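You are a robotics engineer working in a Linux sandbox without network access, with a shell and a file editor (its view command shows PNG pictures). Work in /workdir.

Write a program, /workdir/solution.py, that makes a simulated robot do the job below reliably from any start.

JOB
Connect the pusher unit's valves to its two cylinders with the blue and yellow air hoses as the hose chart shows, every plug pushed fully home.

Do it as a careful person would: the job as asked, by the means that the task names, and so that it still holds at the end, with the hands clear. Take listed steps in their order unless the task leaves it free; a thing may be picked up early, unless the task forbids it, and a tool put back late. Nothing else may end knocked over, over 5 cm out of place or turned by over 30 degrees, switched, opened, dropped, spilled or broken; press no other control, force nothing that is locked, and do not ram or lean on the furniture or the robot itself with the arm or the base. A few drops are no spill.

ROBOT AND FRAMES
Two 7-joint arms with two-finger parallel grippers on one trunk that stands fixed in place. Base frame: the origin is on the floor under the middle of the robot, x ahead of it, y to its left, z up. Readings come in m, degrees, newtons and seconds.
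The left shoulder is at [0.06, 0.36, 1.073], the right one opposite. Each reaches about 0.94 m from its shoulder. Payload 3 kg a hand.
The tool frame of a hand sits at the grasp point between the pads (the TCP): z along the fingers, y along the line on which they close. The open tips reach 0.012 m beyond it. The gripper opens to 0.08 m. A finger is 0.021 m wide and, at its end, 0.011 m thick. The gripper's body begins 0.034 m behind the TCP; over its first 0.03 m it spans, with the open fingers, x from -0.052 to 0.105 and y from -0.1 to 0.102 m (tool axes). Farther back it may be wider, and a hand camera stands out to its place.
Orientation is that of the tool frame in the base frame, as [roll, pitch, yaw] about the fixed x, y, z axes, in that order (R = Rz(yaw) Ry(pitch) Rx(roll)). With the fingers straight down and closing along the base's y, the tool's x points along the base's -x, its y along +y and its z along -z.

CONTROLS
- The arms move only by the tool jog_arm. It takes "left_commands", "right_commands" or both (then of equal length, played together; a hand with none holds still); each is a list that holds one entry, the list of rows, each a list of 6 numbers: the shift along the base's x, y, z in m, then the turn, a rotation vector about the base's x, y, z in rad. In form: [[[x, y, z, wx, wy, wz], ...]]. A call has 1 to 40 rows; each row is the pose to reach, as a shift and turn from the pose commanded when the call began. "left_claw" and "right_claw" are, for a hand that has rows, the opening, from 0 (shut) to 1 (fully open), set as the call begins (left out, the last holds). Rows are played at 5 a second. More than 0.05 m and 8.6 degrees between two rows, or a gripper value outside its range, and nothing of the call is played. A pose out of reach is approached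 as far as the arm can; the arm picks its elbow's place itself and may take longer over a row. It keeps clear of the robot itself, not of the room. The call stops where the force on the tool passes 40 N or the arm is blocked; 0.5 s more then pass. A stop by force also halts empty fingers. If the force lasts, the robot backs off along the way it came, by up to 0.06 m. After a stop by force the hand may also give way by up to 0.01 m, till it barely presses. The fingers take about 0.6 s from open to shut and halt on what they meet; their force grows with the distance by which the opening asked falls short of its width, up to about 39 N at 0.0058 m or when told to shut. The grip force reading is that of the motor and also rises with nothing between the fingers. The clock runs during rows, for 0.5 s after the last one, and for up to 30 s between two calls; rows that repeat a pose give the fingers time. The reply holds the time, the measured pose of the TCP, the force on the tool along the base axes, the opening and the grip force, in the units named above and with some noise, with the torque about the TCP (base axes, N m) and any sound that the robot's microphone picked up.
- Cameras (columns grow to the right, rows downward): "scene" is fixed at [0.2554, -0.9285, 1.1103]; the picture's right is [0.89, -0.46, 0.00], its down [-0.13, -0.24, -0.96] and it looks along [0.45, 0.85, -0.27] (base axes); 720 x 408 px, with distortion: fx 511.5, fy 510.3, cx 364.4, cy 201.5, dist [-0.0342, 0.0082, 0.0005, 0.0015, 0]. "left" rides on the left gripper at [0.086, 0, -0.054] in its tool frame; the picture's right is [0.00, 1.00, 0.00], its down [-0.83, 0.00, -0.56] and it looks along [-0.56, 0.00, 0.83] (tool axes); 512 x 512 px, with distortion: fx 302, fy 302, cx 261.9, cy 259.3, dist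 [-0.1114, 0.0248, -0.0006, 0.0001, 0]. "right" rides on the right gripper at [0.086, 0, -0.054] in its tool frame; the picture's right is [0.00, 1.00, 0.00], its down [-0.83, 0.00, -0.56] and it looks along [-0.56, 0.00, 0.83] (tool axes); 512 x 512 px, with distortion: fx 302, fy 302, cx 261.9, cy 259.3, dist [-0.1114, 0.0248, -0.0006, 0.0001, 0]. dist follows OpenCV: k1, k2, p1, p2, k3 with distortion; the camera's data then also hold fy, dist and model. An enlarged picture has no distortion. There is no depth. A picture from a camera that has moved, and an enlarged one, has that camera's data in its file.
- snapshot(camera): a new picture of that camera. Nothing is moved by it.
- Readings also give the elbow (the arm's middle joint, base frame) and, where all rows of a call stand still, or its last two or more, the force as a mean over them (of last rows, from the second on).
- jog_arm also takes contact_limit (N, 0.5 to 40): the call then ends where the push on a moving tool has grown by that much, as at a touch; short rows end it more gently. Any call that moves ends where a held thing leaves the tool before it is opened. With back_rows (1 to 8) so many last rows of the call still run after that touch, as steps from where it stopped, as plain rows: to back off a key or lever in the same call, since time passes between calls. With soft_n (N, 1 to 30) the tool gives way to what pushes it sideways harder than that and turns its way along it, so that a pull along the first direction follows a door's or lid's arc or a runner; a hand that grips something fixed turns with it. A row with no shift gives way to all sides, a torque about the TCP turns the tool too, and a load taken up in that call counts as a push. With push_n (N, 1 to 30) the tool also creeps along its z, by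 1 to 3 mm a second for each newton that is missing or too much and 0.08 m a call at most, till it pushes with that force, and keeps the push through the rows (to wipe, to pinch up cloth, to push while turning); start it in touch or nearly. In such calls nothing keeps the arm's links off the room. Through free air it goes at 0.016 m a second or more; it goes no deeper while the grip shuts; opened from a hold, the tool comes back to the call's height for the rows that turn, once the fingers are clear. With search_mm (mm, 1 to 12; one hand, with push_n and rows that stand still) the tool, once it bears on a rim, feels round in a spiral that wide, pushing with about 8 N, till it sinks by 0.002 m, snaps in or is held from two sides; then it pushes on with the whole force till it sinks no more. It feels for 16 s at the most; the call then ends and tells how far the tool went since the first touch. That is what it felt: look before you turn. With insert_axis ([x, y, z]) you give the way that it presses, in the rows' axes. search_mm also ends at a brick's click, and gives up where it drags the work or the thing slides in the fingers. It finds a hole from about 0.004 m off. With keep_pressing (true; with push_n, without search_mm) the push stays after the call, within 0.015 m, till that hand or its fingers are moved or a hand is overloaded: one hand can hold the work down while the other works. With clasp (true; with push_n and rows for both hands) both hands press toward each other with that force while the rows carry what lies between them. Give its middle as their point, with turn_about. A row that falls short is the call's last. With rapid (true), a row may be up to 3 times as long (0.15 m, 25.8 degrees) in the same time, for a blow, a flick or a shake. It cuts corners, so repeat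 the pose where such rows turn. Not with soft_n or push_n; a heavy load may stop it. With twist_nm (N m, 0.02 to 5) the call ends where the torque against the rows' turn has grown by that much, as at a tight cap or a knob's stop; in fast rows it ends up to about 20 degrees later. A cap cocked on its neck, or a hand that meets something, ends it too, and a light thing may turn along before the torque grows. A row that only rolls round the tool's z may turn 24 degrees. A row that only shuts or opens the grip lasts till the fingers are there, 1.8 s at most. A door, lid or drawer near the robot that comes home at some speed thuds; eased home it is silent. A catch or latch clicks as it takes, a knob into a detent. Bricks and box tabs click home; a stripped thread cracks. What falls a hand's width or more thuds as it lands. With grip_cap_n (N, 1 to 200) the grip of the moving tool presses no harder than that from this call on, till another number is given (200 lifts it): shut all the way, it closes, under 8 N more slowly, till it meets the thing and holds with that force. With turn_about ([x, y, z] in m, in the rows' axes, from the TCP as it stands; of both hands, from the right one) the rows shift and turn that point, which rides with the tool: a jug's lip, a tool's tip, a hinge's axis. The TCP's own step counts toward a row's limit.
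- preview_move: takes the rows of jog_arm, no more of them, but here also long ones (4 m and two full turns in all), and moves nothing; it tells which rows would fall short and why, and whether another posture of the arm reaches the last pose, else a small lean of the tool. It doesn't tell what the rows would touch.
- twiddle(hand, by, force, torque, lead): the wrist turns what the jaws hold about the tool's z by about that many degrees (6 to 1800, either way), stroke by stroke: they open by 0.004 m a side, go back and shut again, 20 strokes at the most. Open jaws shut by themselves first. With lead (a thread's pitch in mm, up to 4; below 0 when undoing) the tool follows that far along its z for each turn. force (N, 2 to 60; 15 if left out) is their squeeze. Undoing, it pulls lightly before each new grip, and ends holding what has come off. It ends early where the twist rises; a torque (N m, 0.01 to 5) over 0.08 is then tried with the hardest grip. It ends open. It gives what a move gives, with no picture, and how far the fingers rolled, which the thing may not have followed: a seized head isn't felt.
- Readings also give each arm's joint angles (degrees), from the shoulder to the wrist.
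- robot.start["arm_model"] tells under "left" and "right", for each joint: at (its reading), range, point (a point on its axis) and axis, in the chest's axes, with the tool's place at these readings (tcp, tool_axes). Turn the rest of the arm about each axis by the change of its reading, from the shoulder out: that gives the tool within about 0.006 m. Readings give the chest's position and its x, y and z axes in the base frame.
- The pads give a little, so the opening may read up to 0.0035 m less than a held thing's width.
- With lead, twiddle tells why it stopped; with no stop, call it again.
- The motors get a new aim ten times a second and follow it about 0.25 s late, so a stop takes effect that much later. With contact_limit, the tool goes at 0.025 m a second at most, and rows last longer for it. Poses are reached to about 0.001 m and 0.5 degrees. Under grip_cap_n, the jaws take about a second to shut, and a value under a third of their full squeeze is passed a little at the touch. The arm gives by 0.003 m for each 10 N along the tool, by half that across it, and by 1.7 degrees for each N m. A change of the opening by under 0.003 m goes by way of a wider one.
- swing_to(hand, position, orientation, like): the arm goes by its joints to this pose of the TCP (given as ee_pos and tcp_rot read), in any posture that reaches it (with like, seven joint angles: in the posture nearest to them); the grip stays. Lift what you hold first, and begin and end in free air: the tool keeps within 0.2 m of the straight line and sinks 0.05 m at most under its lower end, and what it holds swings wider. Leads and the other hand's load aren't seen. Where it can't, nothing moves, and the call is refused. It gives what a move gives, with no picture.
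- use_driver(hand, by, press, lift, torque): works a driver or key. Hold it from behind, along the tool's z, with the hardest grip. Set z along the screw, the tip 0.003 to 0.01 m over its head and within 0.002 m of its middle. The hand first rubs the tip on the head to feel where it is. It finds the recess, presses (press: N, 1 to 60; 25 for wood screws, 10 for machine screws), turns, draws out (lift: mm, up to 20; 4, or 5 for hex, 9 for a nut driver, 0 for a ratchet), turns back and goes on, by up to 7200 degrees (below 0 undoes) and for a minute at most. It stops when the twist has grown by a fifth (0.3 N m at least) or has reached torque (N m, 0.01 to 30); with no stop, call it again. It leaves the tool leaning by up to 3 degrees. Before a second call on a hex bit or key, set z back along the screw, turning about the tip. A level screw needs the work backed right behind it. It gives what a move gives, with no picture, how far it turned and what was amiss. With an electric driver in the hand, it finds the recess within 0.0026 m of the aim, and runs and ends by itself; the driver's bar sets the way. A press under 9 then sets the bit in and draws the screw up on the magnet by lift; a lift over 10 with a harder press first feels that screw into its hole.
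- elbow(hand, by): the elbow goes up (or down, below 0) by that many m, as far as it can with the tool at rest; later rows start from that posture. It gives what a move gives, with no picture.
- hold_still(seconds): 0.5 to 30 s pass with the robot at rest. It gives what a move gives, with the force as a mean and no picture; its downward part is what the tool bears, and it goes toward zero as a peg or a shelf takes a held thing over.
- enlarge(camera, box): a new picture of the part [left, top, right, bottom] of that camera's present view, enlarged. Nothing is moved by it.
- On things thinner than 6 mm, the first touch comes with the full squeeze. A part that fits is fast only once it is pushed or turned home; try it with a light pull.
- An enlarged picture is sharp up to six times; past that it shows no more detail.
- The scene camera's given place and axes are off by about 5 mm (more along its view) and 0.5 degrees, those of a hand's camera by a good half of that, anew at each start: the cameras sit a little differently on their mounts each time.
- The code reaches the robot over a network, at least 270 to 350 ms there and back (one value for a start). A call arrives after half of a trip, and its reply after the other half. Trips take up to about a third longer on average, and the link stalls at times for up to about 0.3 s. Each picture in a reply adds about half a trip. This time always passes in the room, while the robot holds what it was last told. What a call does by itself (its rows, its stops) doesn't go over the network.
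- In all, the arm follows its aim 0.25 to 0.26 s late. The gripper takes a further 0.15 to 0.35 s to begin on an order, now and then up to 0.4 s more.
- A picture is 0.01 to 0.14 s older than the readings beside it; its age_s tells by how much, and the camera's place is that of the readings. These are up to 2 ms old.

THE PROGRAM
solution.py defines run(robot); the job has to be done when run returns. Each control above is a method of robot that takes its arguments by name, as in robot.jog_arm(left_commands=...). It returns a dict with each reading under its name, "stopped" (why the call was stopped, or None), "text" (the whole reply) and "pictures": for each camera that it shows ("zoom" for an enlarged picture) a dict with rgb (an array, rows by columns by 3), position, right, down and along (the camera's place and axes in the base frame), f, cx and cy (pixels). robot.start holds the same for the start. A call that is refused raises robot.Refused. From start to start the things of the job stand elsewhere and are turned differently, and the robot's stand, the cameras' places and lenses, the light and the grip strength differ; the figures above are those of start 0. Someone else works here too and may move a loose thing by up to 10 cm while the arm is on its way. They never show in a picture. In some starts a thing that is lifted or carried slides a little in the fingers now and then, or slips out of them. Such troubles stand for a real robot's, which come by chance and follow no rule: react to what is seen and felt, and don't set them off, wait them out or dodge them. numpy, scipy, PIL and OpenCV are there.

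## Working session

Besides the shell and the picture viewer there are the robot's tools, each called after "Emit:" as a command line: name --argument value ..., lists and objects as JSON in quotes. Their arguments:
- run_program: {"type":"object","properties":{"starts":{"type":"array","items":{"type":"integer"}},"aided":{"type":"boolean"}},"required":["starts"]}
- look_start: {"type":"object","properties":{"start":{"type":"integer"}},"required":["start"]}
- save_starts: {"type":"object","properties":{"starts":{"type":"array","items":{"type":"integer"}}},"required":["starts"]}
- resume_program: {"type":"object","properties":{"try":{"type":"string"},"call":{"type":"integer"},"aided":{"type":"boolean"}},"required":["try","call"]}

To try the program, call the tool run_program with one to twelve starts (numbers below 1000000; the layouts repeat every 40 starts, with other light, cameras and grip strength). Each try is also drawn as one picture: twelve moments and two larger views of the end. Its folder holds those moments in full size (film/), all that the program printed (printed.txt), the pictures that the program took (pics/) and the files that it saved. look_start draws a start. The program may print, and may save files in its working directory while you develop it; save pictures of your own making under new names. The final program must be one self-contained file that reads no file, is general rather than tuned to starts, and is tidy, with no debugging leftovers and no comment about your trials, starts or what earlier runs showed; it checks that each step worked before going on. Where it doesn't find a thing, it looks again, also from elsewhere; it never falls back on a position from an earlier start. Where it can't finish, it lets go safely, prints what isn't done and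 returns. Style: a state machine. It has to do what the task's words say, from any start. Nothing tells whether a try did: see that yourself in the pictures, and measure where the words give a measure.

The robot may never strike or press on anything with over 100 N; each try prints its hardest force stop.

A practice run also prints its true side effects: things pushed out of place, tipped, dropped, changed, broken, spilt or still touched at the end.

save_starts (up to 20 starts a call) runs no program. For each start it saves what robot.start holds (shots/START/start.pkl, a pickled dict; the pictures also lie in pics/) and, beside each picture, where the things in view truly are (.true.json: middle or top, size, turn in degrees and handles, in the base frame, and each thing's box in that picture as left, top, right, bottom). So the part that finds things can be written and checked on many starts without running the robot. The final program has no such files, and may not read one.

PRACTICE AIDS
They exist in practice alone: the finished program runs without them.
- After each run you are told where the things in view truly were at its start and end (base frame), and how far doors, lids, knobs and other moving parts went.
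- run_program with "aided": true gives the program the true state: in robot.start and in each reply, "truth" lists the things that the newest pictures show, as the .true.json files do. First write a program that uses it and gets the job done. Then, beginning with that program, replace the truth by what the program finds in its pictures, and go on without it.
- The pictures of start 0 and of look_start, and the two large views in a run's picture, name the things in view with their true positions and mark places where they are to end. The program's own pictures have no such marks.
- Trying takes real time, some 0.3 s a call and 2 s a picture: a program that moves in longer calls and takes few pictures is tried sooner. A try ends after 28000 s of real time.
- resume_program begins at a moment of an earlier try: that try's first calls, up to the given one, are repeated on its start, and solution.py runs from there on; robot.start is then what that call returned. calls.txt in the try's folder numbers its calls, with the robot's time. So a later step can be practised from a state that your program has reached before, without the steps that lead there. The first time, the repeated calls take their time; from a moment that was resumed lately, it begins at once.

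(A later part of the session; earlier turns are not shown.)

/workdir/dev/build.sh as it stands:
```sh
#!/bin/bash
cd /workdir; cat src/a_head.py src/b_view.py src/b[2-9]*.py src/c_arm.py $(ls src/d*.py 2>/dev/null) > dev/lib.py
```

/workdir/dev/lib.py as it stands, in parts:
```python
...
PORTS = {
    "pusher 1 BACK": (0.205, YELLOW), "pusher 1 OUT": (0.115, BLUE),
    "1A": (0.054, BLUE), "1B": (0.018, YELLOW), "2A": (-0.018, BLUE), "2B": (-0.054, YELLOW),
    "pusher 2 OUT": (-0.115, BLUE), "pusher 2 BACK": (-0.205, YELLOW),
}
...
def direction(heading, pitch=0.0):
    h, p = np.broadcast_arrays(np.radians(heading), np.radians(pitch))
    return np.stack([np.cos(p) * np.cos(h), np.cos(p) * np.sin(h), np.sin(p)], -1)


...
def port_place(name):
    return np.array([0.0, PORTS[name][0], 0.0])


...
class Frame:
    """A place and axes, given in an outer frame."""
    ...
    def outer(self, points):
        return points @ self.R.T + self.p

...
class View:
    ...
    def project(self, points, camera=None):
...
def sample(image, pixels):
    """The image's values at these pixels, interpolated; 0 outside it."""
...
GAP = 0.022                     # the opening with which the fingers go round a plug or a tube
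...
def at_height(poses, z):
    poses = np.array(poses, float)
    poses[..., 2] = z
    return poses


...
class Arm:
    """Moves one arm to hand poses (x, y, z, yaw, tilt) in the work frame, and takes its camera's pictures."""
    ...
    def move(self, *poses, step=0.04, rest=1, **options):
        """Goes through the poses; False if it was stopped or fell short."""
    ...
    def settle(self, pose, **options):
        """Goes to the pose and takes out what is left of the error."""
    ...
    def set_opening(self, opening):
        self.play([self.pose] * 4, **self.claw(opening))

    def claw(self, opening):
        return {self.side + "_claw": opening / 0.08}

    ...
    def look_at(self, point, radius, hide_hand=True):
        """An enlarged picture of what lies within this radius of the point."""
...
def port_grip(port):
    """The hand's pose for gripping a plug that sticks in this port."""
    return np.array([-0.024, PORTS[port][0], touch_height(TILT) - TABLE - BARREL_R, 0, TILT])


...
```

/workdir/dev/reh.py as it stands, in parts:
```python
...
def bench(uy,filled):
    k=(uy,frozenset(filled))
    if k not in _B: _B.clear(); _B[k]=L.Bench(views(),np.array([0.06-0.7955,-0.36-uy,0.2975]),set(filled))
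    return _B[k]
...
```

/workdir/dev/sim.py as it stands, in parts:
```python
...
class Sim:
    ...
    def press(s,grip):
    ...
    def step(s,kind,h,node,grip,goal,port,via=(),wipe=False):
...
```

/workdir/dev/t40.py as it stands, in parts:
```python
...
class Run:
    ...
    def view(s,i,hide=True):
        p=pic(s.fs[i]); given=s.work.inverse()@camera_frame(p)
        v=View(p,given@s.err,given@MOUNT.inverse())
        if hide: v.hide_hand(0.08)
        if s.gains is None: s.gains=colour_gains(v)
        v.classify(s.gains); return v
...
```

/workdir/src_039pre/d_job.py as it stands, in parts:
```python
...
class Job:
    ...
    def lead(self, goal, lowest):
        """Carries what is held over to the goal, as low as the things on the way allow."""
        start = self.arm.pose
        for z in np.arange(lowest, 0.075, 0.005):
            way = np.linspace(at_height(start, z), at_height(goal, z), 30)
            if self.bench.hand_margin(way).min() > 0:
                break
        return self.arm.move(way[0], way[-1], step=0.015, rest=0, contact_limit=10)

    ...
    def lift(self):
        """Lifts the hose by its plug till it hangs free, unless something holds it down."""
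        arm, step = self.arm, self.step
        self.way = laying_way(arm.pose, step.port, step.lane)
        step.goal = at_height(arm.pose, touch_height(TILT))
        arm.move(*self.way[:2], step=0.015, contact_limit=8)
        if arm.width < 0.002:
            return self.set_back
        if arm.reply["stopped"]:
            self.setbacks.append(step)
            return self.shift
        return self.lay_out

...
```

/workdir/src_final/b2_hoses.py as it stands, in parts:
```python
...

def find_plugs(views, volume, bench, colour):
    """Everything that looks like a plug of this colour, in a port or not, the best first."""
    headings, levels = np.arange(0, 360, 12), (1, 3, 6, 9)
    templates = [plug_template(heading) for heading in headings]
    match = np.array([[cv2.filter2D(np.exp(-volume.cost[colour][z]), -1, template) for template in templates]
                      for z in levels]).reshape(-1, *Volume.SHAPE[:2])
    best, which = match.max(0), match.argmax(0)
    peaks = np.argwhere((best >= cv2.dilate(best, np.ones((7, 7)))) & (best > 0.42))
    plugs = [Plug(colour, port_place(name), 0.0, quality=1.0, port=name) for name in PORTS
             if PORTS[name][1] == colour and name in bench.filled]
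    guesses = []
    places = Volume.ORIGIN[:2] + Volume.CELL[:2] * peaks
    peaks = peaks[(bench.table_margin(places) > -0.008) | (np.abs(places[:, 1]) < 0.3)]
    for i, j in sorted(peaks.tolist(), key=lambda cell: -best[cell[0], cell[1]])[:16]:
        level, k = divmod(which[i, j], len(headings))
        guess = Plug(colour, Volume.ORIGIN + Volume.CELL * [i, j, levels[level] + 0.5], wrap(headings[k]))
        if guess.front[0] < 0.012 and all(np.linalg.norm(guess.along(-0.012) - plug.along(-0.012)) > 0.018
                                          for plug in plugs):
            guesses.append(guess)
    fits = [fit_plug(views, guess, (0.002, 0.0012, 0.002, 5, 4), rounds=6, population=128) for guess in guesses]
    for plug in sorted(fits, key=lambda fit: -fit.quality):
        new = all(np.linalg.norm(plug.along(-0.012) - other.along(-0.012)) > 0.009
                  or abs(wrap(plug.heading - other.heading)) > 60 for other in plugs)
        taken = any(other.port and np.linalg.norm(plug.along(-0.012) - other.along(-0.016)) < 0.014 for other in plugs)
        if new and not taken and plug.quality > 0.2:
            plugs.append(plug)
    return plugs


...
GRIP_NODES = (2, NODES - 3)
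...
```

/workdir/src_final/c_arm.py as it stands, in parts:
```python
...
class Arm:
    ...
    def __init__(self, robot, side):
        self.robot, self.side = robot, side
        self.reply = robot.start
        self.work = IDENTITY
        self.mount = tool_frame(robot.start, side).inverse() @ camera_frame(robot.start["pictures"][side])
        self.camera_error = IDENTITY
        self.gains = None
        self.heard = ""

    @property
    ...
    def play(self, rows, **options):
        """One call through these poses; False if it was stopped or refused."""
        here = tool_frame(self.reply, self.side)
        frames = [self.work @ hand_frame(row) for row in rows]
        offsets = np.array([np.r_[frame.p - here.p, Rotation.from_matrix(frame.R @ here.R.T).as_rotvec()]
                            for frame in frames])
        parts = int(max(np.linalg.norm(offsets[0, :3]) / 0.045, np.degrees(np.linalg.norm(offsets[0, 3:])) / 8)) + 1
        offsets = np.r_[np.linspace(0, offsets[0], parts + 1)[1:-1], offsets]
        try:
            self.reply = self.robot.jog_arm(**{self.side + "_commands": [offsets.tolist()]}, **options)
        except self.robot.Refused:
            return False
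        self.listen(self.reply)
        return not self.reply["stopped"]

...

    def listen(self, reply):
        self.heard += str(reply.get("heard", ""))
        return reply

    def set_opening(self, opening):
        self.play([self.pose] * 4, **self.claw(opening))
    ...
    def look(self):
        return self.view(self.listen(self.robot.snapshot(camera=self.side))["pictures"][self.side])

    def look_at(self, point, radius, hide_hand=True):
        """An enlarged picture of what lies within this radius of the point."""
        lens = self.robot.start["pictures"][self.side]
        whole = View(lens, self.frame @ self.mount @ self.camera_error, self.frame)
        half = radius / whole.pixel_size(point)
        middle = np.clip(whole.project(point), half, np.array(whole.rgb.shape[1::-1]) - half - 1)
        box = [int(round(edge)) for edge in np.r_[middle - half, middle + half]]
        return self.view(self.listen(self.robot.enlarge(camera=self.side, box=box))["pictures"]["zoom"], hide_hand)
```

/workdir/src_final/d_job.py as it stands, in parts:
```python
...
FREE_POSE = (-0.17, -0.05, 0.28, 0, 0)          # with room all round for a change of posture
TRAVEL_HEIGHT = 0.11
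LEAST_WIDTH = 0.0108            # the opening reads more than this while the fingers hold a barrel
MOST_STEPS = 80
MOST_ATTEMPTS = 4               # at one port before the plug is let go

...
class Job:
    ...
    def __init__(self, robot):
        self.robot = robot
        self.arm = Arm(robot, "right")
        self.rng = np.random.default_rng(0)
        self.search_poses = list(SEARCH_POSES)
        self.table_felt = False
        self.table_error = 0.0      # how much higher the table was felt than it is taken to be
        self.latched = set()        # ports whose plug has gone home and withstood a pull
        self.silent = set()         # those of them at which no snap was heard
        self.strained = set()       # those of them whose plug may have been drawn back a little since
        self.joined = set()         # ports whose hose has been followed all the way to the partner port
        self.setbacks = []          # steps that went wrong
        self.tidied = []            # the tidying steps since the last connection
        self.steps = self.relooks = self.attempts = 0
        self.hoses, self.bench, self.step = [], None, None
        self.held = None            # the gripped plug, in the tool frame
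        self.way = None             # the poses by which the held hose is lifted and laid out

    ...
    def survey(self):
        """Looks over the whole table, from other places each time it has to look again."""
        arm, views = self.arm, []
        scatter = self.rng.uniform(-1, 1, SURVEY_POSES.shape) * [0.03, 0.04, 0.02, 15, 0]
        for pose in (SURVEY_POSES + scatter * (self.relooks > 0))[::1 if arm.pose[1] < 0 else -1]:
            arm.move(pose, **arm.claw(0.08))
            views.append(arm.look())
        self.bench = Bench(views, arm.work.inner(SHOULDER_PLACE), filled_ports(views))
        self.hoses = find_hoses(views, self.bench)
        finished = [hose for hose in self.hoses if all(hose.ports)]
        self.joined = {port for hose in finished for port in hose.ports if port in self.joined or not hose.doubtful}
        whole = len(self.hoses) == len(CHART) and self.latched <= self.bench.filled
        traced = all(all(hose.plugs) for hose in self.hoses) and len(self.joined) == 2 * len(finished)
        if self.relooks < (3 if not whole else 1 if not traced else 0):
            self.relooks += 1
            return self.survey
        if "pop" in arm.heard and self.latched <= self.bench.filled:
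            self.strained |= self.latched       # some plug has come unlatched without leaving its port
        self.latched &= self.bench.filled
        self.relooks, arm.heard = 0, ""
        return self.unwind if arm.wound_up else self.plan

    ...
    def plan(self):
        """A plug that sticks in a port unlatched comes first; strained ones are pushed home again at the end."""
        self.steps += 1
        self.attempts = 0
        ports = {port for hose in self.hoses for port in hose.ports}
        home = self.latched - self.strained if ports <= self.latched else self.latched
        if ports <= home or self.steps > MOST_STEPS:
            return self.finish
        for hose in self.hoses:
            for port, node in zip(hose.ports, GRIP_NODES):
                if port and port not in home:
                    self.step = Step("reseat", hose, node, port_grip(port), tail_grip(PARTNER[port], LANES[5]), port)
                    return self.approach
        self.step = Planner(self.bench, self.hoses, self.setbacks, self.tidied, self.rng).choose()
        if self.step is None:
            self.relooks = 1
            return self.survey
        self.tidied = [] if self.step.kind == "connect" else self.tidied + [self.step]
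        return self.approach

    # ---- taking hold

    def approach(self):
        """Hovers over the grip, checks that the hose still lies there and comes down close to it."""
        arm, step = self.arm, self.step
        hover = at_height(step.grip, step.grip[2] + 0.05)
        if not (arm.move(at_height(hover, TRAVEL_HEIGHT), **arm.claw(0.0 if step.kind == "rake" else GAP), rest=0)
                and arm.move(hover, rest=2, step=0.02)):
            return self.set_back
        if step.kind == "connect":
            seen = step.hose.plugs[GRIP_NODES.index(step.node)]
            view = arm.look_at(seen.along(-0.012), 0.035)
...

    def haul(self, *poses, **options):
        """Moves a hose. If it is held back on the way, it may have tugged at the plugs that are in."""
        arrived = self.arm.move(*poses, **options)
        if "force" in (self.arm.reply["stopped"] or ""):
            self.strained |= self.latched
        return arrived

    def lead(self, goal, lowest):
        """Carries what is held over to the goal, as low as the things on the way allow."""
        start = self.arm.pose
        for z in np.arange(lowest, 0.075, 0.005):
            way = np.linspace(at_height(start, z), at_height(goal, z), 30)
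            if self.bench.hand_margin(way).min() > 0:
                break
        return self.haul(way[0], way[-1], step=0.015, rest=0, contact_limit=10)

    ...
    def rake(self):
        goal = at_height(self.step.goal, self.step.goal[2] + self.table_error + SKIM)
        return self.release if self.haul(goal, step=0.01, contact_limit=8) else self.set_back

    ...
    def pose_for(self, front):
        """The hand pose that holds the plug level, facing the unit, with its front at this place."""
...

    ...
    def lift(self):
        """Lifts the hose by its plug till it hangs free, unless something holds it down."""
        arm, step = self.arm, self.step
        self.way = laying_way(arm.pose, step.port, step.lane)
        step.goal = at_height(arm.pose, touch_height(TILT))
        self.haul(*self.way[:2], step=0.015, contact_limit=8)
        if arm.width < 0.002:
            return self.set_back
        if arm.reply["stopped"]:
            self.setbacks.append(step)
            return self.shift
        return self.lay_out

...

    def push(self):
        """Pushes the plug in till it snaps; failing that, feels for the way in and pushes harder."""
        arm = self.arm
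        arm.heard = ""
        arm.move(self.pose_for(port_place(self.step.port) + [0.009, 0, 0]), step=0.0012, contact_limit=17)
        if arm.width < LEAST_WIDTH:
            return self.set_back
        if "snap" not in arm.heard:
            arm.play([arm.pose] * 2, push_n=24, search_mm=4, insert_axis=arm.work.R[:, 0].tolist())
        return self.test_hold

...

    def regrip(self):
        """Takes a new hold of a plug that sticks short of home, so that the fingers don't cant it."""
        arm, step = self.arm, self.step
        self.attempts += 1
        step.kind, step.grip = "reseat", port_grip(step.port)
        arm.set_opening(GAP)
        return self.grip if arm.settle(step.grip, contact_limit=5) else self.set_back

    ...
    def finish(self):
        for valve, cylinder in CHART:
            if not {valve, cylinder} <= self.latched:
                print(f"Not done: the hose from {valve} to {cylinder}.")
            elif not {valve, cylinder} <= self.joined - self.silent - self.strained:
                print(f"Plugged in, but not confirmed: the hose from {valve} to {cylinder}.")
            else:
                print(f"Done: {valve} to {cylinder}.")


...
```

Emit:
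resume_program --try "045_start129" --call 77

```text
start 129: the program ran to its end; ended at 251 s after 1 calls; force stops 0; side effects: air hose3 b is still touched; picture: runs/048_start129/film.png
truly, at the start (base frame, m): blue air hose middle [0.653, -0.26, 0.745]; blue hose plug middle [0.59, -0.079, 0.747], turned 20.0 degrees; blue hose plug middle [0.704, -0.445, 0.747], turned -166.0 degrees; yellow air hose middle [0.645, -0.06, 0.745]; yellow hose plug middle [0.683, 0.128, 0.747], turned 169.0 degrees; yellow hose plug middle [0.59, -0.244, 0.747], turned -42.0 degrees; blue air hose middle [0.645, -0.194, 0.743]; blue hose plug middle [0.706, -0.012, 0.747], turned 163.0 degrees; blue hose plug middle [0.572, -0.371, 0.747], turned -27.0 degrees; yellow air hose middle [0.761, -0.138, 0.743]; yellow hose plug middle [0.761, 0.054, 0.747], turned -180.0 degrees; yellow hose plug middle [0.764, -0.33, 0.747], turned 1.0 degrees; bronze filter middle [0.705, -0.62, 0.757], turned 0.0 degrees
truly, at the end (base frame, m): blue air hose middle [0.65, -0.261, 0.745]; blue hose plug middle [0.594, -0.077, 0.747], turned -162.0 degrees; blue hose plug middle [0.709, -0.443, 0.747], turned 20.0 degrees; yellow air hose middle [0.648, -0.061, 0.746]; yellow hose plug middle [0.697, 0.124, 0.748], turned 169.0 degrees; yellow hose plug middle [0.603, -0.248, 0.747], turned -15.0 degrees; blue air hose middle [0.641, -0.194, 0.743]; blue hose plug middle [0.705, -0.013, 0.747], turned 159.0 degrees; blue hose plug middle [0.571, -0.372, 0.747], turned -26.0 degrees; yellow air hose middle [0.653, -0.34, 0.752]; yellow hose plug middle [0.592, -0.515, 0.747], turned 172.0 degrees; yellow hose plug middle [0.782, -0.234, 0.778], turned -80.0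 degrees; bronze filter middle [0.755, -0.62, 0.757], turned 0.0 degrees; bronze filter middle [0.805, -0.62, 0.757], turned 0.0 degrees; bronze filter middle [0.705, -0.62, 0.757], turned 0.0 degrees
clock: 250.4
left_ee_pos: [0.4793, 0.4201, 1.4801]
left_tcp_rot: [179.9, 44.7, 179.7]
left_wrist_force: [0.5, -0.1, -0.6]
left_torque: [0.04, 0.05, -0.01]
left_width: 0.08
left_grip_force: 0.0
left_joint angles: [21.7, -40.5, -17.4, 109.9, -15.2, 64.3, 4.4]
left_elbow: [-0.0663, 0.437, 1.3639]
right_ee_pos: [0.7727, -0.2342, 0.7894]
right_tcp_rot: [-179.8, 18.0, -179.3]
right_wrist_force: [-0.3, -1.3, 0.4]
right_torque: [0.02, -0.17, -0.02]
right_width: 0.0125
right_grip_force: 43.7
right_joint angles: [36.5, 52.9, -27.7, 94.9, 40.9, 23.3, -14.7]
right_elbow: [0.3207, -0.2147, 1.2056]
right joints allow a turn about the tool's z of: [140.0, -250.0]
chest position: [-0.0001, -0.0001, 1.0729]
chest axes: [[1.0, 0.0, 0.0], [0.0, 1.0, 0.0], [0.0, 0.0, 1.0]]
stopped in row 5 (right hand): the force on the tool changed by as much as was asked; the commanded pose now lies on the row's line, as far along as the tool got
[]
```

```bash
cd /workdir; cat > solution.py <<'E'
import numpy as np
def run(robot):
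    def jog(d, n=1, **k):
        rows=[list(np.array(d)*(i+1)/n/1000)+[0,0,0] for i in range(n)]
        r=robot.jog_arm(right_commands=[rows+[rows[-1]]*2], **k)
        s=robot.snapshot(camera="right")
        P=[t for t in s["truth"] if "plug" in t.get("name","") and abs(t["middle"][1]+0.234)<0.005 and t["middle"][0]>0.75]
        print(d, r["right_ee_pos"], r.get("right_mean force"), r["right_width"], [t["middle"] for t in P], r.get("heard",""), s.get("heard",""), (r["stopped"] or "")[:30])
        return r
    jog([0,0,0]); jog([0,0,-1]); jog([0,0,-1])
    for k in range(16): jog([0.7,0,0])
    for k in range(24): jog([-1,0,0])
E
```

```text
(no output)
```

Emit:
resume_program --try "045_start129" --call 76 --aided true

```text
start 129: the program crashed; ended at 251 s after 2 calls; force stops 0; side effects: air hose3 b is still touched; picture: runs/049_start129/film.png
truly, at the start (base frame, m): blue air hose middle [0.653, -0.26, 0.745]; blue hose plug middle [0.59, -0.079, 0.747], turned 20.0 degrees; blue hose plug middle [0.704, -0.445, 0.747], turned -166.0 degrees; yellow air hose middle [0.645, -0.06, 0.745]; yellow hose plug middle [0.683, 0.128, 0.747], turned 169.0 degrees; yellow hose plug middle [0.59, -0.244, 0.747], turned -42.0 degrees; blue air hose middle [0.645, -0.194, 0.743]; blue hose plug middle [0.706, -0.012, 0.747], turned 163.0 degrees; blue hose plug middle [0.572, -0.371, 0.747], turned -27.0 degrees; yellow air hose middle [0.761, -0.138, 0.743]; yellow hose plug middle [0.761, 0.054, 0.747], turned -180.0 degrees; yellow hose plug middle [0.764, -0.33, 0.747], turned 1.0 degrees; bronze filter middle [0.705, -0.62, 0.757], turned 0.0 degrees
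truly, at the end (base frame, m): blue air hose middle [0.65, -0.261, 0.745]; blue hose plug middle [0.594, -0.077, 0.747], turned -162.0 degrees; blue hose plug middle [0.709, -0.443, 0.747], turned 20.0 degrees; yellow air hose middle [0.648, -0.061, 0.746]; yellow hose plug middle [0.697, 0.124, 0.748], turned 169.0 degrees; yellow hose plug middle [0.603, -0.248, 0.747], turned -15.0 degrees; blue air hose middle [0.641, -0.194, 0.743]; blue hose plug middle [0.705, -0.013, 0.747], turned 159.0 degrees; blue hose plug middle [0.571, -0.372, 0.747], turned -26.0 degrees; yellow air hose middle [0.653, -0.34, 0.752]; yellow hose plug middle [0.592, -0.515, 0.747], turned 172.0 degrees; yellow hose plug middle [0.783, -0.234, 0.778], turned -81.0 degrees; bronze filter middle [0.755, -0.62, 0.757], turned 0.0 degrees; bronze filter middle [0.805, -0.62, 0.757], turned 0.0 degrees; bronze filter middle [0.705, -0.62, 0.757], turned 0.0 degrees
Traceback (most recent call last):
  File "solution.py", line 10, in run
    jog([0,0,0]); jog([0,0,-1]); jog([0,0,-1])
    ~~~^^^^^^^^^
  File "solution.py", line 7, in jog
    P=[t for t in s["truth"] if "plug" in t.get("name","") and abs(t["middle"][1]+0.234)<0.005 and t["middle"][0]>0.75]
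                                                                   ~^^^^^^^^^^
KeyError: 'middle'
```

```bash
cd /workdir; f=$(ls shots/*/pics/*right.true.json 2>/dev/null | head -1); head -c 900 $f; python - <<'E'
s=open('/workdir/solution.py').read()
s=s.replace('''P=[t for t in s["truth"] if "plug" in t.get("name","") and abs(t["middle"][1]+0.234)<0.005 and t["middle"][0]>0.75]''','''P=[v for t in s["truth"] if "plug" in str(t) for v in t.values() if isinstance(v,list) and len(v)==3 and abs(v[1]+0.234)<0.005 and v[0]>0.75]''').replace('[t["middle"] for t in P]','P')
open('/workdir/solution.py','w').write(s)
E
```

```text
{"time_s": 0.0, "things": [{"name": "blue air hose", "centre": [0.653, -0.301, 0.743], "corners": [[0.647, -0.129, 0.747], [0.647, -0.129, 0.747], [0.656, -0.473, 0.747], [0.656, -0.473, 0.747]], "top_z": 0.747, "box": [153, 293, 369, 302]}, {"name": "blue hose plug", "centre": [0.646, -0.109, 0.747], "size": [0.014, 0.014, 0.044], "yaw": 3.0, "tilt": 90, "foot_top_z": [0.739, 0.755], "box": [368, 290, 397, 300]}, {"name": "blue hose plug", "centre": [0.656, -0.493, 0.747], "size": [0.014, 0.014, 0.044], "yaw": -179.0, "tilt": 90, "foot_top_z": [0.739, 0.755], "box": [126, 296, 155, 305]}, {"name": "yellow air hose", "centre": [0.625, -0.196, 0.743], "corners": [[0.616, -0.024, 0.747], [0.616, -0.024, 0.747], [0.637, -0.368, 0.747], [0.637, -0.368, 0.747]], "top_z": 0.747, "box": [218, 276, 439, 293]}, {"name": "yellow hose plug", "centre": [0.615, -0.004, 0.747], "size": [0.014, 0.014, 
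```

Emit:
resume_program --try "045_start129" --call 76 --aided true

```text
start 129: the program ran to its end; ended at 334 s after 86 calls; force stops 0; side effects: air hose3 b is still touched; picture: runs/050_start129/film.png
truly, at the start (base frame, m): blue air hose middle [0.653, -0.26, 0.745]; blue hose plug middle [0.59, -0.079, 0.747], turned 20.0 degrees; blue hose plug middle [0.704, -0.445, 0.747], turned -166.0 degrees; yellow air hose middle [0.645, -0.06, 0.745]; yellow hose plug middle [0.683, 0.128, 0.747], turned 169.0 degrees; yellow hose plug middle [0.59, -0.244, 0.747], turned -42.0 degrees; blue air hose middle [0.645, -0.194, 0.743]; blue hose plug middle [0.706, -0.012, 0.747], turned 163.0 degrees; blue hose plug middle [0.572, -0.371, 0.747], turned -27.0 degrees; yellow air hose middle [0.761, -0.138, 0.743]; yellow hose plug middle [0.761, 0.054, 0.747], turned -180.0 degrees; yellow hose plug middle [0.764, -0.33, 0.747], turned 1.0 degrees; bronze filter middle [0.705, -0.62, 0.757], turned 0.0 degrees
truly, at the end (base frame, m): blue air hose middle [0.65, -0.261, 0.744]; blue hose plug middle [0.594, -0.077, 0.747], turned -162.0 degrees; blue hose plug middle [0.709, -0.443, 0.747], turned 19.0 degrees; yellow air hose middle [0.648, -0.061, 0.746]; yellow hose plug middle [0.697, 0.124, 0.748], turned 169.0 degrees; yellow hose plug middle [0.603, -0.248, 0.747], turned -15.0 degrees; blue air hose middle [0.641, -0.194, 0.743]; blue hose plug middle [0.705, -0.013, 0.747], turned 159.0 degrees; blue hose plug middle [0.571, -0.372, 0.747], turned -26.0 degrees; yellow air hose middle [0.645, -0.341, 0.75]; yellow hose plug middle [0.59, -0.518, 0.747], turned 172.0 degrees; yellow hose plug middle [0.77, -0.234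, 0.777], turned -88.0 degrees; bronze filter middle [0.755, -0.62, 0.757], turned 0.0 degrees; bronze filter middle [0.805, -0.62, 0.757], turned 0.0 degrees; bronze filter middle [0.705, -0.62, 0.757], turned 0.0 degrees
 
[0.7, 0, 0] [0.7771, -0.2344, 0.7874] [-15.85, -0.95, 5.29] 0.0125 [[0.787, -0.234, 0.777]]   
[0.7, 0, 0] [0.7772, -0.2343, 0.7871] [-19.65, -0.97, 5.71] 0.0125 [[0.787, -0.234, 0.777]]   
[0.7, 0, 0] [0.7776, -0.2341, 0.7869] [-20.1, -1.41, 6.42] 0.0125 [[0.787, -0.234, 0.776]]   
[-1, 0, 0] [0.7776, -0.2341, 0.7868] [-20.24, -1.25, 5.94] 0.0125 [[0.787, -0.234, 0.776]]   
[-1, 0, 0] [0.7776, -0.2341, 0.7867] [-15.56, -0.61, 5.55] 0.0125 [[0.787, -0.234, 0.776]]   
[-1, 0, 0] [0.7776, -0.2342, 0.7867] [-10.05, -0.16, 2.54] 0.0125 [[0.787, -0.234, 0.776]]   
[-1, 0, 0] [0.7776, -0.2341, 0.7867] [-7.64, -0.29, 1.74] 0.0125 [[0.787, -0.234, 0.776]]   
[-1, 0, 0] [0.7775, -0.2342, 0.7866] [-5.94, 0.29, 3.09] 0.0125 [[0.787, -0.234, 0.776]]   
[-1, 0, 0] [0.7775, -0.2342, 0.7866] [-3.57, -0.31, 2.55] 0.0125 [[0.787, -0.234, 0.776]]   
[-1, 0, 0] [0.7775, -0.2342, 0.7865] [0.51, 0.05, 0.18] 0.0125 [[0.787, -0.234, 0.776]]   
[-1, 0, 0] [0.7775, -0.2342, 0.7865] [4.37, 0.66, -1.18] 0.0125 [[0.787, -0.234, 0.776]]   
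[-1, 0, 0] [0.7774, -0.2342, 0.7865] [6.26, -0.09, -1.76] 0.0125 [[0.787, -0.234, 0.776]]   
[-1, 0, 0] [0.7773, -0.2343, 0.7865] [8.84, 1.45, -2.56] 0.0125 [[0.787, -0.234, 0.776]]   
[-1, 0, 0] [0.7763, -0.2344, 0.7863] [8.91, 0.39, -2.74] 0.0125 [[0.786, -0.234, 0.776]]   
[-1, 0, 0] [0.7746, -0.2343, 0.7867] [8.94, 0.37, -3.98] 0.0125 [[0.784, -0.234, 0.776]]   
[-1, 0, 0] [0.7738, -0.2345, 0.7866] [8.72, 0.09, -2.21] 0.0125 [[0.783, -0.234, 0.776]]   
[-1, 0, 0] [0.7712, -0.2343, 0.7866] [4.02, -0.11, -0.83] 0.0125 [[0.781, -0.234, 0.776]]   
[-1, 0, 0] [0.7704, -0.2344, 0.7866] [3.05, 0.34, -0.9] 0.0125 [[0.78, -0.234, 0.776]]   
[-1, 0, 0] [0.7689, -0.2343, 0.7867] [2.79, 0.53, -1.62] 0.0125 [[0.779, -0.234, 0.776]]   
[-1, 0, 0] [0.7683, -0.2342, 0.7867] [2.88, 0.35, -1.06] 0.0125 [[0.778, -0.234, 0.776]]   
[-1, 0, 0] [0.766, -0.2342, 0.7868] [0.05, -0.71, 0.31] 0.0125 [[0.776, -0.234, 0.776]] pop  
[-1, 0, 0] [0.766, -0.2343, 0.7868] [0.0, -0.67, 0.06] 0.0125 [[0.776, -0.234, 0.776]]   
[-1, 0, 0] [0.7644, -0.2345, 0.7868] [0.09, -0.1, -0.19] 0.0125 [[0.774, -0.234, 0.776]]   
[-1, 0, 0] [0.7639, -0.2341, 0.7865] [0.11, -0.09, -0.22] 0.0125 [[0.773, -0.234, 0.776]]   
[-1, 0, 0] [0.7626, -0.234, 0.7869] [0.07, 0.29, -0.19] 0.0125 [[0.772, -0.234, 0.776]]   
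[-1, 0, 0] [0.7615, -0.2344, 0.7872] [0.05, 0.12, 0.1] 0.0125 [[0.771, -0.234, 0.777]]   
[-1, 0, 0] [0.7607, -0.2335, 0.7872] [-0.01, -0.22, -0.08] 0.0125 [[0.77, -0.234, 0.777]]
```

```bash
cd /workdir; cp solution_final_a.py solution.py; head -22 runs/050_start129/printed.txt; ls runs/050_start129/pics | head -5
```

```text
[0, 0, 0] [0.7728, -0.2345, 0.7893] [-0.51, -0.36, -0.48] 0.0125 [[0.783, -0.234, 0.778]]   
[0, 0, -1] [0.7728, -0.2345, 0.7892] [-0.87, -0.53, 1.68] 0.0125 [[0.783, -0.234, 0.778]]   
[0, 0, -1] [0.7727, -0.2344, 0.7889] [-0.88, -0.34, 4.17] 0.0125 [[0.783, -0.234, 0.778]]   
[0.7, 0, 0] [0.7727, -0.2345, 0.7888] [-3.79, 0.55, 5.22] 0.0125 [[0.783, -0.234, 0.778]]   
[0.7, 0, 0] [0.7725, -0.2344, 0.7887] [-8.18, -0.5, 5.6] 0.0125 [[0.782, -0.234, 0.778]]   
[0.7, 0, 0] [0.7725, -0.2344, 0.7886] [-8.33, 0.01, 5.83] 0.0125 [[0.782, -0.234, 0.777]]   
[0.7, 0, 0] [0.7726, -0.2343, 0.7885] [-11.74, -0.95, 5.72] 0.0125 [[0.783, -0.234, 0.777]]   
[0.7, 0, 0] [0.7726, -0.2343, 0.7884] [-11.6, -0.81, 5.49] 0.0125 [[0.783, -0.234, 0.777]]   
[0.7, 0, 0] [0.7732, -0.2342, 0.7878] [-14.27, -1.3, 5.53] 0.0125 [[0.783, -0.234, 0.777]]   
[0.7, 0, 0] [0.7752, -0.2342, 0.7879] [-11.08, -1.41, 4.46] 0.0125 [[0.785, -0.234, 0.777]]   
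[0.7, 0, 0] [0.7755, -0.2342, 0.7878] [-9.88, -0.81, 4.31] 0.0125 [[0.785, -0.234, 0.777]]   
[0.7, 0, 0] [0.7764, -0.2344, 0.7876] [-10.89, -0.39, 5.32] 0.0125 [[0.786, -0.234, 0.777]] snap  
[0.7, 0, 0] [0.7766, -0.2344, 0.7876] [-9.9, -0.66, 4.86] 0.0125 [[0.786, -0.234, 0.777]]   
[0.7, 0, 0] [0.7769, -0.2344, 0.7876] [-10.86, -0.22, 5.37] 0.0125 [[0.787, -0.234, 0.777]]   
[0.7, 0, 0] [0.777, -0.2343, 0.7874] [-13.71, -1.51, 5.84] 0.0125 [[0.787, -0.234, 0.777]]   
[0.7, 0, 0] [0.7771, -0.2343, 0.7874] [-15.76, -1.11, 5.54] 0.0125 [[0.787, -0.234, 0.777]]   
[0.7, 0, 0] [0.7771, -0.2344, 0.7874] [-15.85, -0.95, 5.29] 0.0125 [[0.787, -0.234, 0.777]]   
[0.7, 0, 0] [0.7772, -0.2343, 0.7871] [-19.65, -0.97, 5.71] 0.0125 [[0.787, -0.234, 0.777]]   
[0.7, 0, 0] [0.7776, -0.2341, 0.7869] [-20.1, -1.41, 6.42] 0.0125 [[0.787, -0.234, 0.776]]   
[-1, 0, 0] [0.7776, -0.2341, 0.7868] [-20.24, -1.25, 5.94] 0.0125 [[0.787, -0.234, 0.776]]   
[-1, 0, 0] [0.7776, -0.2341, 0.7867] [-15.56, -0.61, 5.55] 0.0125 [[0.787, -0.234, 0.776]]   
[-1, 0, 0] [0.7776, -0.2342, 0.7867] [-10.05, -0.16, 2.54] 0.0125 [[0.787, -0.234, 0.776]]   
101_right.json
101_right.png
103_right.json
103_right.png
106_right.json
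```

```bash
cd /workdir; cat src/b3_bench.py
```

```text
# ---------------------------------------------------------------- the bench and the hand

# The unit as boxes: x range, y range and top.
UNIT_PARTS = [((0.002, 0.14), (-0.292, 0.292), -0.027), ((0.0, 0.11), (-0.262, 0.262), 0.012),
              ((0.005, 0.11), (-0.268, 0.268), 0.026), ((0.017, 0.11), (-0.268, 0.268), 0.04),
              ((0.016, 0.09), (-0.072, 0.072), 0.050), ((0.13, 0.4), (-0.3, 0.3), 0.3)]
STRANGE_TOP = 0.05              # the height assumed for anything else that stands on the table

# Points on the underside of the hand's body, camera and fingers, in the tool frame.
HAND = np.r_[box_corners((-0.05, -0.035, -0.015, 0.01, 0.035), np.linspace(-0.103, 0.103, 9), [-0.034]),
             box_corners((0.07, 0.105), (-0.016, 0.016), [-0.048]),
             box_corners((-0.008, 0.0105), (-0.022, 0, 0.022), [0.01, -0.008]),
             box_corners((-0.0105, 0.0105), (-0.036, 0.036), [-0.025])]
TILT = 20.0                     # the hand's tilt at a port: its body then passes over the valve caps
RAKE_TILT = 27.0                # its tilt for reaching behind a hose that lies close to the unit
GRIP_BACK = 0.018               # how far behind its front a barrel is held
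GAP = 0.022                     # the opening with which the fingers go round a plug or a tube
STANDOFF = 0.055                # how far before its port a carried plug is lined up


def touch_height(tilt):
    """The height of the TCP at which the fingertips touch the table."""
    return TABLE + 0.012 * np.cos(np.radians(tilt)) + 0.0105 * np.abs(np.sin(np.radians(tilt)))


def at_height(poses, z):
    poses = np.array(poses, float)
    poses[..., 2] = z
    return poses


def signed_distance(inside):
    """Distance in cells from the marked region, below zero within it."""
    inside = inside.astype(np.uint8)
    return np.clip(cv2.distanceTransform(1 - inside, cv2.DIST_L2, 5) - cv2.distanceTransform(inside, cv2.DIST_L2, 5),
                   -200, 200)


class Bench:
    """Where the table is free, which ports are filled, what stands in the hand's way and how far the arm reaches."""
    ORIGIN = np.array([-0.45, -0.66, TABLE])
    CELL = 0.003
    SHAPE = (220, 440, 36)

    def __init__(self, views, shoulder, filled):
        self.shoulder, self.filled = shoulder, filled
        cells = np.stack(np.meshgrid(*map(np.arange, self.SHAPE[:2]), [0], indexing="ij"), -1)[:, :, 0]
        points = self.ORIGIN + self.CELL * cells
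        x, y = points[..., 0], points[..., 1]
        before_unit = np.abs(y) < 0.3
        green = np.max([sample(view.greenness(), view.project(points)) for view in views], 0)
        green = (green > 0.58 * np.median(green[before_unit & (x > -0.2) & (x < 0)])).astype(np.uint8)
        green = cv2.morphologyEx(green, cv2.MORPH_OPEN, np.ones((3, 3)))
        green = cv2.morphologyEx(green, cv2.MORPH_CLOSE, np.ones((11, 11))) > 0
        self.edge = edge = np.median(x[green.argmax(0), 0][before_unit[0]])
        table = np.where(before_unit, (x >= edge) & (x < 0), green & (x >= edge))
        height = np.where(table | before_unit | (x < edge + 0.02), TABLE - 1, STRANGE_TOP)
        plugs = [((-BARREL, 0), PORTS[name][0] + np.array([-BARREL_R, BARREL_R]), BARREL_R) for name in filled]
        for (x0, x1), (y0, y1), top in UNIT_PARTS + plugs:
            inside = (x >= x0 - 0.0005) & (x <= x1) & (y >= y0 - 0.0015) & (y <= y1 + 0.0015)
            height[inside] = np.maximum(height[inside], top)
        levels = TABLE + self.CELL * np.arange(self.SHAPE[2])
        self.free = self.CELL * np.dstack([signed_distance(height > z - 0.003) for z in levels])
        self.table = self.CELL * signed_distance(~table | (np.abs(y) > 0.43))

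    def cells(self, points):
        cells = np.round((points - self.ORIGIN[:points.shape[-1]]) / self.CELL).astype(int)
        return tuple(np.moveaxis(np.clip(cells, 0, np.array(self.SHAPE[:points.shape[-1]]) - 1), -1, 0))

    def table_margin(self, points):
        return self.table[self.cells(points[..., :2])]

    def hand_margin(self, poses):
        """For hand poses (x, y, z, yaw, tilt): the room to the nearest fixed thing or to the end of the reach."""
        axes = hand_axes(poses[..., 3], poses[..., 4])
        room = self.free[self.cells(poses[..., None, :3] + HAND @ np.swapaxes(axes, -1, -2))].min(-1) - 0.004
        fingers = axes[..., 2]
        arm = poses[..., :3] - 0.207 * fingers - self.shoulder
        axial = (arm * fingers).sum(-1)
        radial = np.linalg.norm(arm - axial[..., None] * fingers, axis=-1)
        reach = 0.705 - np.hypot(axial, radial - 0.088)
        bearing = np.degrees(np.arctan2(poses[..., 1] - self.shoulder[1], poses[..., 0] - self.shoulder[0]))
        twist = np.minimum(poses[..., 3] - bearing + 130, 170 - np.abs(poses[..., 3]))
        return np.minimum.reduce([room, reach, twist / 1500])
```

```bash
cd /workdir; python - <<'E'
import sys; sys.path.insert(0,'/workdir/dev')
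from t40 import *
R=Run('runs/045_start129')
s=open('dev/lib.py').read()
s+='''

def run(robot):
    a=robot.snapshot(camera='right'); st=dict(robot.start); st['pictures']=a['pictures']
    class R:
        def __getattr__(s,k): return st if k=='start' else getattr(robot,k)
    arm=Arm(R(),'right'); arm.work=Frame(np.array(%r),np.array(%r)); arm.camera_error=Frame(np.array(%r),np.array(%r)); arm.gains=np.array(%r)
    def truth():
        s=robot.snapshot(camera='right')
        return [t['centre'] for t in s['truth'] if 'plug' in t['name'] and t['centre'][0]>0.76]
    def look(tag):
        arm.set_opening(GAP); arm.move(at_height(arm.pose,0.11),step=0.015)
        for k,pose in enumerate([(-0.005,-0.07,0.085,90,0),(-0.005,-0.15,0.085,90,10),(-0.005,-0.04,0.085,-90,0)][:2]):
            ok=arm.move(at_height(pose,0.11),pose,rest=2,**arm.claw(0.08))
            v=arm.look_at(port_place('2B'),0.025); cv2.imwrite('z_%%s_%%d.png'%%(tag,k),v.rgb[:,:,::-1])
            print(tag,ok,v.camera.p.round(3),v.rgb.shape,truth())
    def grip():
        g=port_grip('2B'); arm.move(at_height(arm.pose,0.11),at_height(g,0.11),**arm.claw(GAP)); arm.move(at_height(g,g[2]+0.017),step=0.02); arm.settle(g,contact_limit=5); arm.set_opening(0)
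    look('a'); grip()
    arm.move(arm.pose+[0.014,0,0,0,0],step=0.0012,contact_limit=17); print(arm.heard); look('b'); grip()
    x=arm.pose[0]
    while arm.pose[0]>x-0.0008: arm.move(arm.pose-[0.0035,0,0,0,0],step=0.0008,rest=2) if 0 else robot.jog_arm(right_commands=[[[-0.0005,0,0,0,0,0]]*3]) and setattr(arm,'reply',robot.hold_still(seconds=0.5))
    look('c')
'''%(R.work.p.tolist(),R.work.R.tolist(),R.err.p.tolist(),R.err.R.tolist(),R.gains.tolist())
open('solution.py','w').write(s)
E
```

```text
(no output)
```

Emit:
resume_program --try "045_start129" --call 76 --aided true

```text
start 129: the program ran to its end; ended at 334 s after 52 calls; force stops 0; side effects: none; picture: runs/051_start129/film.png
truly, at the start (base frame, m): blue air hose middle [0.653, -0.26, 0.745]; blue hose plug middle [0.59, -0.079, 0.747], turned 20.0 degrees; blue hose plug middle [0.704, -0.445, 0.747], turned -166.0 degrees; yellow air hose middle [0.645, -0.06, 0.745]; yellow hose plug middle [0.683, 0.128, 0.747], turned 169.0 degrees; yellow hose plug middle [0.59, -0.244, 0.747], turned -42.0 degrees; blue air hose middle [0.645, -0.194, 0.743]; blue hose plug middle [0.706, -0.012, 0.747], turned 163.0 degrees; blue hose plug middle [0.572, -0.371, 0.747], turned -27.0 degrees; yellow air hose middle [0.761, -0.138, 0.743]; yellow hose plug middle [0.761, 0.054, 0.747], turned -180.0 degrees; yellow hose plug middle [0.764, -0.33, 0.747], turned 1.0 degrees; bronze filter middle [0.705, -0.62, 0.757], turned 0.0 degrees
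truly, at the end (base frame, m): blue air hose middle [0.651, -0.261, 0.745]; blue hose plug middle [0.594, -0.077, 0.747], turned -162.0 degrees; blue hose plug middle [0.709, -0.443, 0.747], turned 19.0 degrees; yellow air hose middle [0.648, -0.061, 0.746]; yellow hose plug middle [0.697, 0.124, 0.748], turned 169.0 degrees; yellow hose plug middle [0.603, -0.248, 0.747], turned -15.0 degrees; blue air hose middle [0.641, -0.194, 0.743]; blue hose plug middle [0.705, -0.013, 0.747], turned 159.0 degrees; blue hose plug middle [0.571, -0.372, 0.747], turned -26.0 degrees; yellow air hose middle [0.655, -0.34, 0.751]; yellow hose plug middle [0.591, -0.514, 0.747], turned 171.0 degrees; yellow hose plug middle [0.785, -0.234, 0.776], turned -88.0 degrees; bronze filter middle [0.805, -0.62, 0.757], turned 0.0 degrees; bronze filter middle [0.755, -0.62, 0.757], turned 0.0 degrees; bronze filter middle [0.705, -0.62, 0.757], turned 0.0 degrees
a True [-0.006 -0.156  0.14 ] (512, 512, 3) [[0.782, -0.234, 0.777]]
a True [-0.004 -0.243  0.126] (512, 512, 3) [[0.782, -0.234, 0.777]]
snap
b True [-0.004 -0.155  0.141] (512, 512, 3) [[0.787, -0.234, 0.776]]
b True [-0.006 -0.243  0.125] (512, 512, 3) [[0.787, -0.234, 0.776]]
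c True [-0.006 -0.156  0.141] (512, 512, 3) [[0.785, -0.234, 0.776]]
c True [-0.006 -0.243  0.126] (512, 512, 3) [[0.785, -0.234, 0.776]]
```

```bash
cd /workdir; cp solution.py dev/exp_gap.py; cp solution_final_a.py solution.py; python - <<'E'
import cv2,numpy as np
cv2.imwrite('dev/m.png',np.vstack([np.hstack([cv2.resize(cv2.imread('runs/051_start129/z_%s_%d.png'%(t,k)),(440,440)) for t in 'abc']) for k in (0,1)]))
E
```

```text
(no output)
```

View /workdir/dev/m.png

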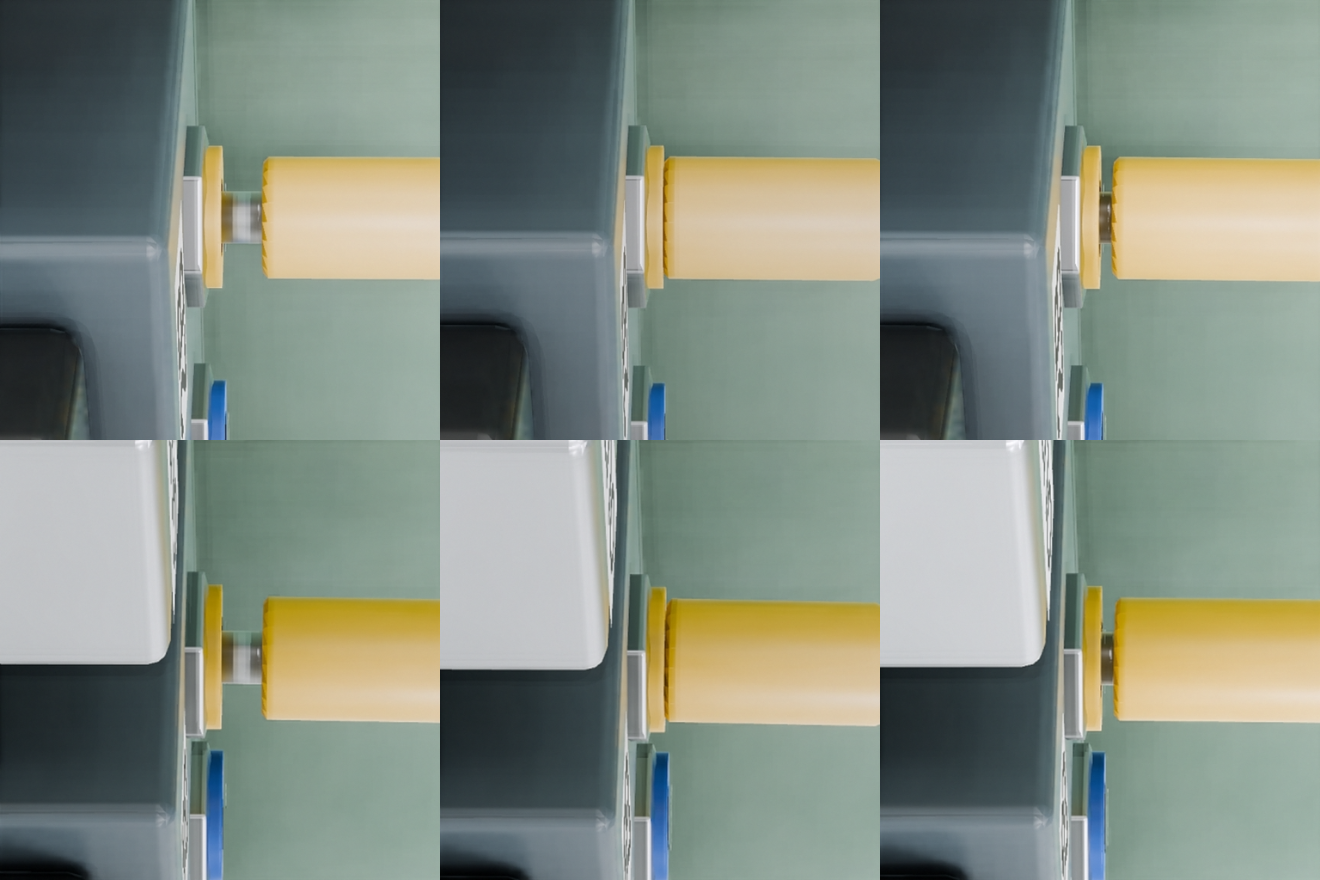

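```bash
cd /workdir; python - <<'E'
def sub(f,a,b):
    s=open(f).read(); assert s.count(a)==1,(f,a,s.count(a)); open(f,'w').write(s.replace(a,b))
J='src/d_job.py'
sub('src/b2_hoses.py','''def find_plugs(views, volume, bench, colour):''','''def ring_gap(view, name):
    """How far a barrel stands off its port's ring, seen edge on: the stretch without colour beside the stem."""
    aside = np.cross(direction(0), port_place(name) - view.camera.p)
    offsets = np.outer([-0.0058, -0.005, -0.0042, 0.0042, 0.005, 0.0058], aside / np.linalg.norm(aside))
    x, spacing = np.linspace(0.002, -0.008, 201, retstep=True)
    lines = port_place(name) + offsets[:, None] + np.outer(x, direction(0))
    coloured = sample(view.masks[PORTS[name][1]], view.project(lines)) > 0.35
    past_ring = np.logical_or.accumulate(coloured, axis=1) | (x < -0.001)
    return np.median((past_ring & ~coloured).sum(1)) * abs(spacing)


def find_plugs(views, volume, bench, colour):''')
sub(J,'''MOST_STEPS = 80
''','''MOST_GAP = 0.0005               # between the ring and the barrel of a plug that is fully home
MOST_STEPS = 80
MOST_CHECKS = 4
''')
sub(J,'''        self.latched = set()        # ports whose plug has gone home and withstood a pull
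        self.silent = set()         # those of them at which no snap was heard
        self.strained = set()       # those of them whose plug may have been drawn back a little since
''','''        self.latched = set()        # ports whose plug has gone in and withstood a pull
        self.home = set()           # those of them whose plug was seen to be fully home at the end
''')
sub(J,'''        self.steps = self.relooks = self.attempts = 0
''','''        self.steps = self.relooks = self.attempts = self.checks = 0
        self.snapped = False        # whether the last straight push ended with a snap
''')
sub(J,'''        if "pop" in arm.heard and self.latched <= self.bench.filled:
            self.strained |= self.latched       # some plug has come unlatched without leaving its port
        self.latched &= self.bench.filled
        self.relooks, arm.heard = 0, ""
''','''        self.latched &= self.bench.filled
        self.relooks = 0
''')
sub(J,'''        """A plug that sticks in a port unlatched comes first; strained ones are pushed home again at the end."""
        self.steps += 1
        self.attempts = 0
        ports = {port for hose in self.hoses for port in hose.ports}
        home = self.latched - self.strained if ports <= self.latched else self.latched
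        if ports <= home or self.steps > MOST_STEPS:
            return self.finish
        for hose in self.hoses:
            for port, node in zip(hose.ports, GRIP_NODES):
                if port and port not in home:
''','''        """Chooses the next step. A plug that sticks in a port unlatched comes first."""
        self.steps += 1
        self.attempts = 0
        if {port for hose in self.hoses for port in hose.ports} <= self.latched:
            return self.check_home
        if self.steps > MOST_STEPS:
            return self.finish
        for hose in self.hoses:
            for port, node in zip(hose.ports, GRIP_NODES):
                if port and port not in self.latched:
''')
sub(J,'''        return self.approach

    # ---- taking hold
''','''        return self.approach

    def check_home(self):
        """Looks along the row at each ring. A plug that stands off its ring has to be pushed again."""
        arm, home = self.arm, set()
        self.checks += 1
        for port in sorted(self.latched, key=PORTS.get):
            arm.move((-0.005, min(PORTS[port][0], 0.04), TRAVEL_HEIGHT, 90, 10), rest=2, contact_limit=None)
            if ring_gap(arm.look_at(port_place(port), 0.02), port) < MOST_GAP:
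                home.add(port)
        arm.move(FREE_POSE)
        if home == self.latched or self.checks == MOST_CHECKS:
            self.home = home
            return self.finish
        self.latched = home
        return self.plan

    # ---- taking hold
'''.replace(', contact_limit=None',''))
sub(J,'''    def haul(self, *poses, **options):
        """Moves a hose. If it is held back on the way, it may have tugged at the plugs that are in."""
        arrived = self.arm.move(*poses, **options)
        if "force" in (self.arm.reply["stopped"] or ""):
            self.strained |= self.latched
        return arrived

''','')
sub(J,'return self.haul(way[0]','return self.arm.move(way[0]')
sub(J,'if self.haul(goal,','if self.arm.move(goal,')
sub(J,'self.haul(*self.way[:2]','arm.move(*self.way[:2]')
s=open(J).read()
i=s.index('    def push(self):'); j=s.index('    def regrip(self):')
s=s[:i]+'''    def press(self):
        self.arm.move(self.pose_for(port_place(self.step.port) + [0.009, 0, 0]), step=0.0012, contact_limit=17)

    def push(self):
        """Pushes the plug in till it snaps; failing that, feels for the way in and pushes harder."""
        arm = self.arm
        self.press()
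        if arm.width < LEAST_WIDTH:
            return self.set_back
        self.snapped = "snap" in str(arm.reply.get("heard", ""))
        if not self.snapped:
            arm.play([arm.pose] * 2, push_n=24, search_mm=4, insert_axis=arm.work.R[:, 0].tolist())
        return self.test_hold

    def test_hold(self):
        """A plug that is in its seal withstands a light pull."""
        arm = self.arm
        start = arm.pose
        arm.move(start - [0.014, 0, 0, 0, 0], step=0.0008, contact_limit=5)
        if arm.width < LEAST_WIDTH:
            return self.set_back
        if not arm.reply["stopped"] or start[0] - arm.pose[0] > 0.003:
            return self.withdraw
        return self.push_home if self.snapped or self.step.kind == "reseat" else self.regrip

    def push_home(self):
        """Ends with a push, since the pull may have drawn the plug back a little."""
        self.press()
        self.latched.add(self.step.port)
        return self.release

'''+s[j:]
open(J,'w').write(s)
sub(J,'''        """Takes a new hold of a plug that sticks short of home, so that the fingers don't cant it."""''','''        """Takes a new hold of a plug that was felt into its port, so that the fingers don't cant it."""''')
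sub(J,'self.joined - self.silent - self.strained','self.joined & self.home')
A='src/c_arm.py'
sub(A,'''        self.heard = ""
''','')
sub(A,'''        self.listen(self.reply)
''','')
sub(A,'''    def listen(self, reply):
        self.heard += str(reply.get("heard", ""))
        return reply

''','')
sub(A,'self.listen(self.robot.snapshot(camera=self.side))','self.robot.snapshot(camera=self.side)')
sub(A,'self.listen(self.robot.enlarge(camera=self.side, box=box))','self.robot.enlarge(camera=self.side, box=box)')
E
grep -n "heard\|strained\|silent\|haul" src/*.py; awk 'length>120' src/*.py; bash dev/build.sh
python - <<'E'
import sys; sys.path.insert(0,'/workdir/dev')
from t40 import *
R=Run('runs/045_start129')
R.fs=sorted(glob.glob('runs/051_start129/pics/*zoom.png'),key=lambda f:int(os.path.basename(f).split('_')[0]))
for i,f in enumerate(R.fs): print(f,round(1000*ring_gap(R.view(i),'2B'),2))
E
grep -h "'contact_limit': 17" runs/04[04]_start*/log.txt | awk '{print $3}' | sort -n | uniq -c
```

```text
src/d_job.py:323:        self.snapped = "snap" in str(arm.reply.get("heard", ""))
runs/051_start129/pics/105_zoom.png 4.42
runs/051_start129/pics/108_zoom.png 4.55
runs/051_start129/pics/120_zoom.png 0.0
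runs/051_start129/pics/123_zoom.png 0.0
runs/051_start129/pics/152_zoom.png 1.15
runs/051_start129/pics/156_zoom.png 1.25
      1 26
    129 27
     63 28
```

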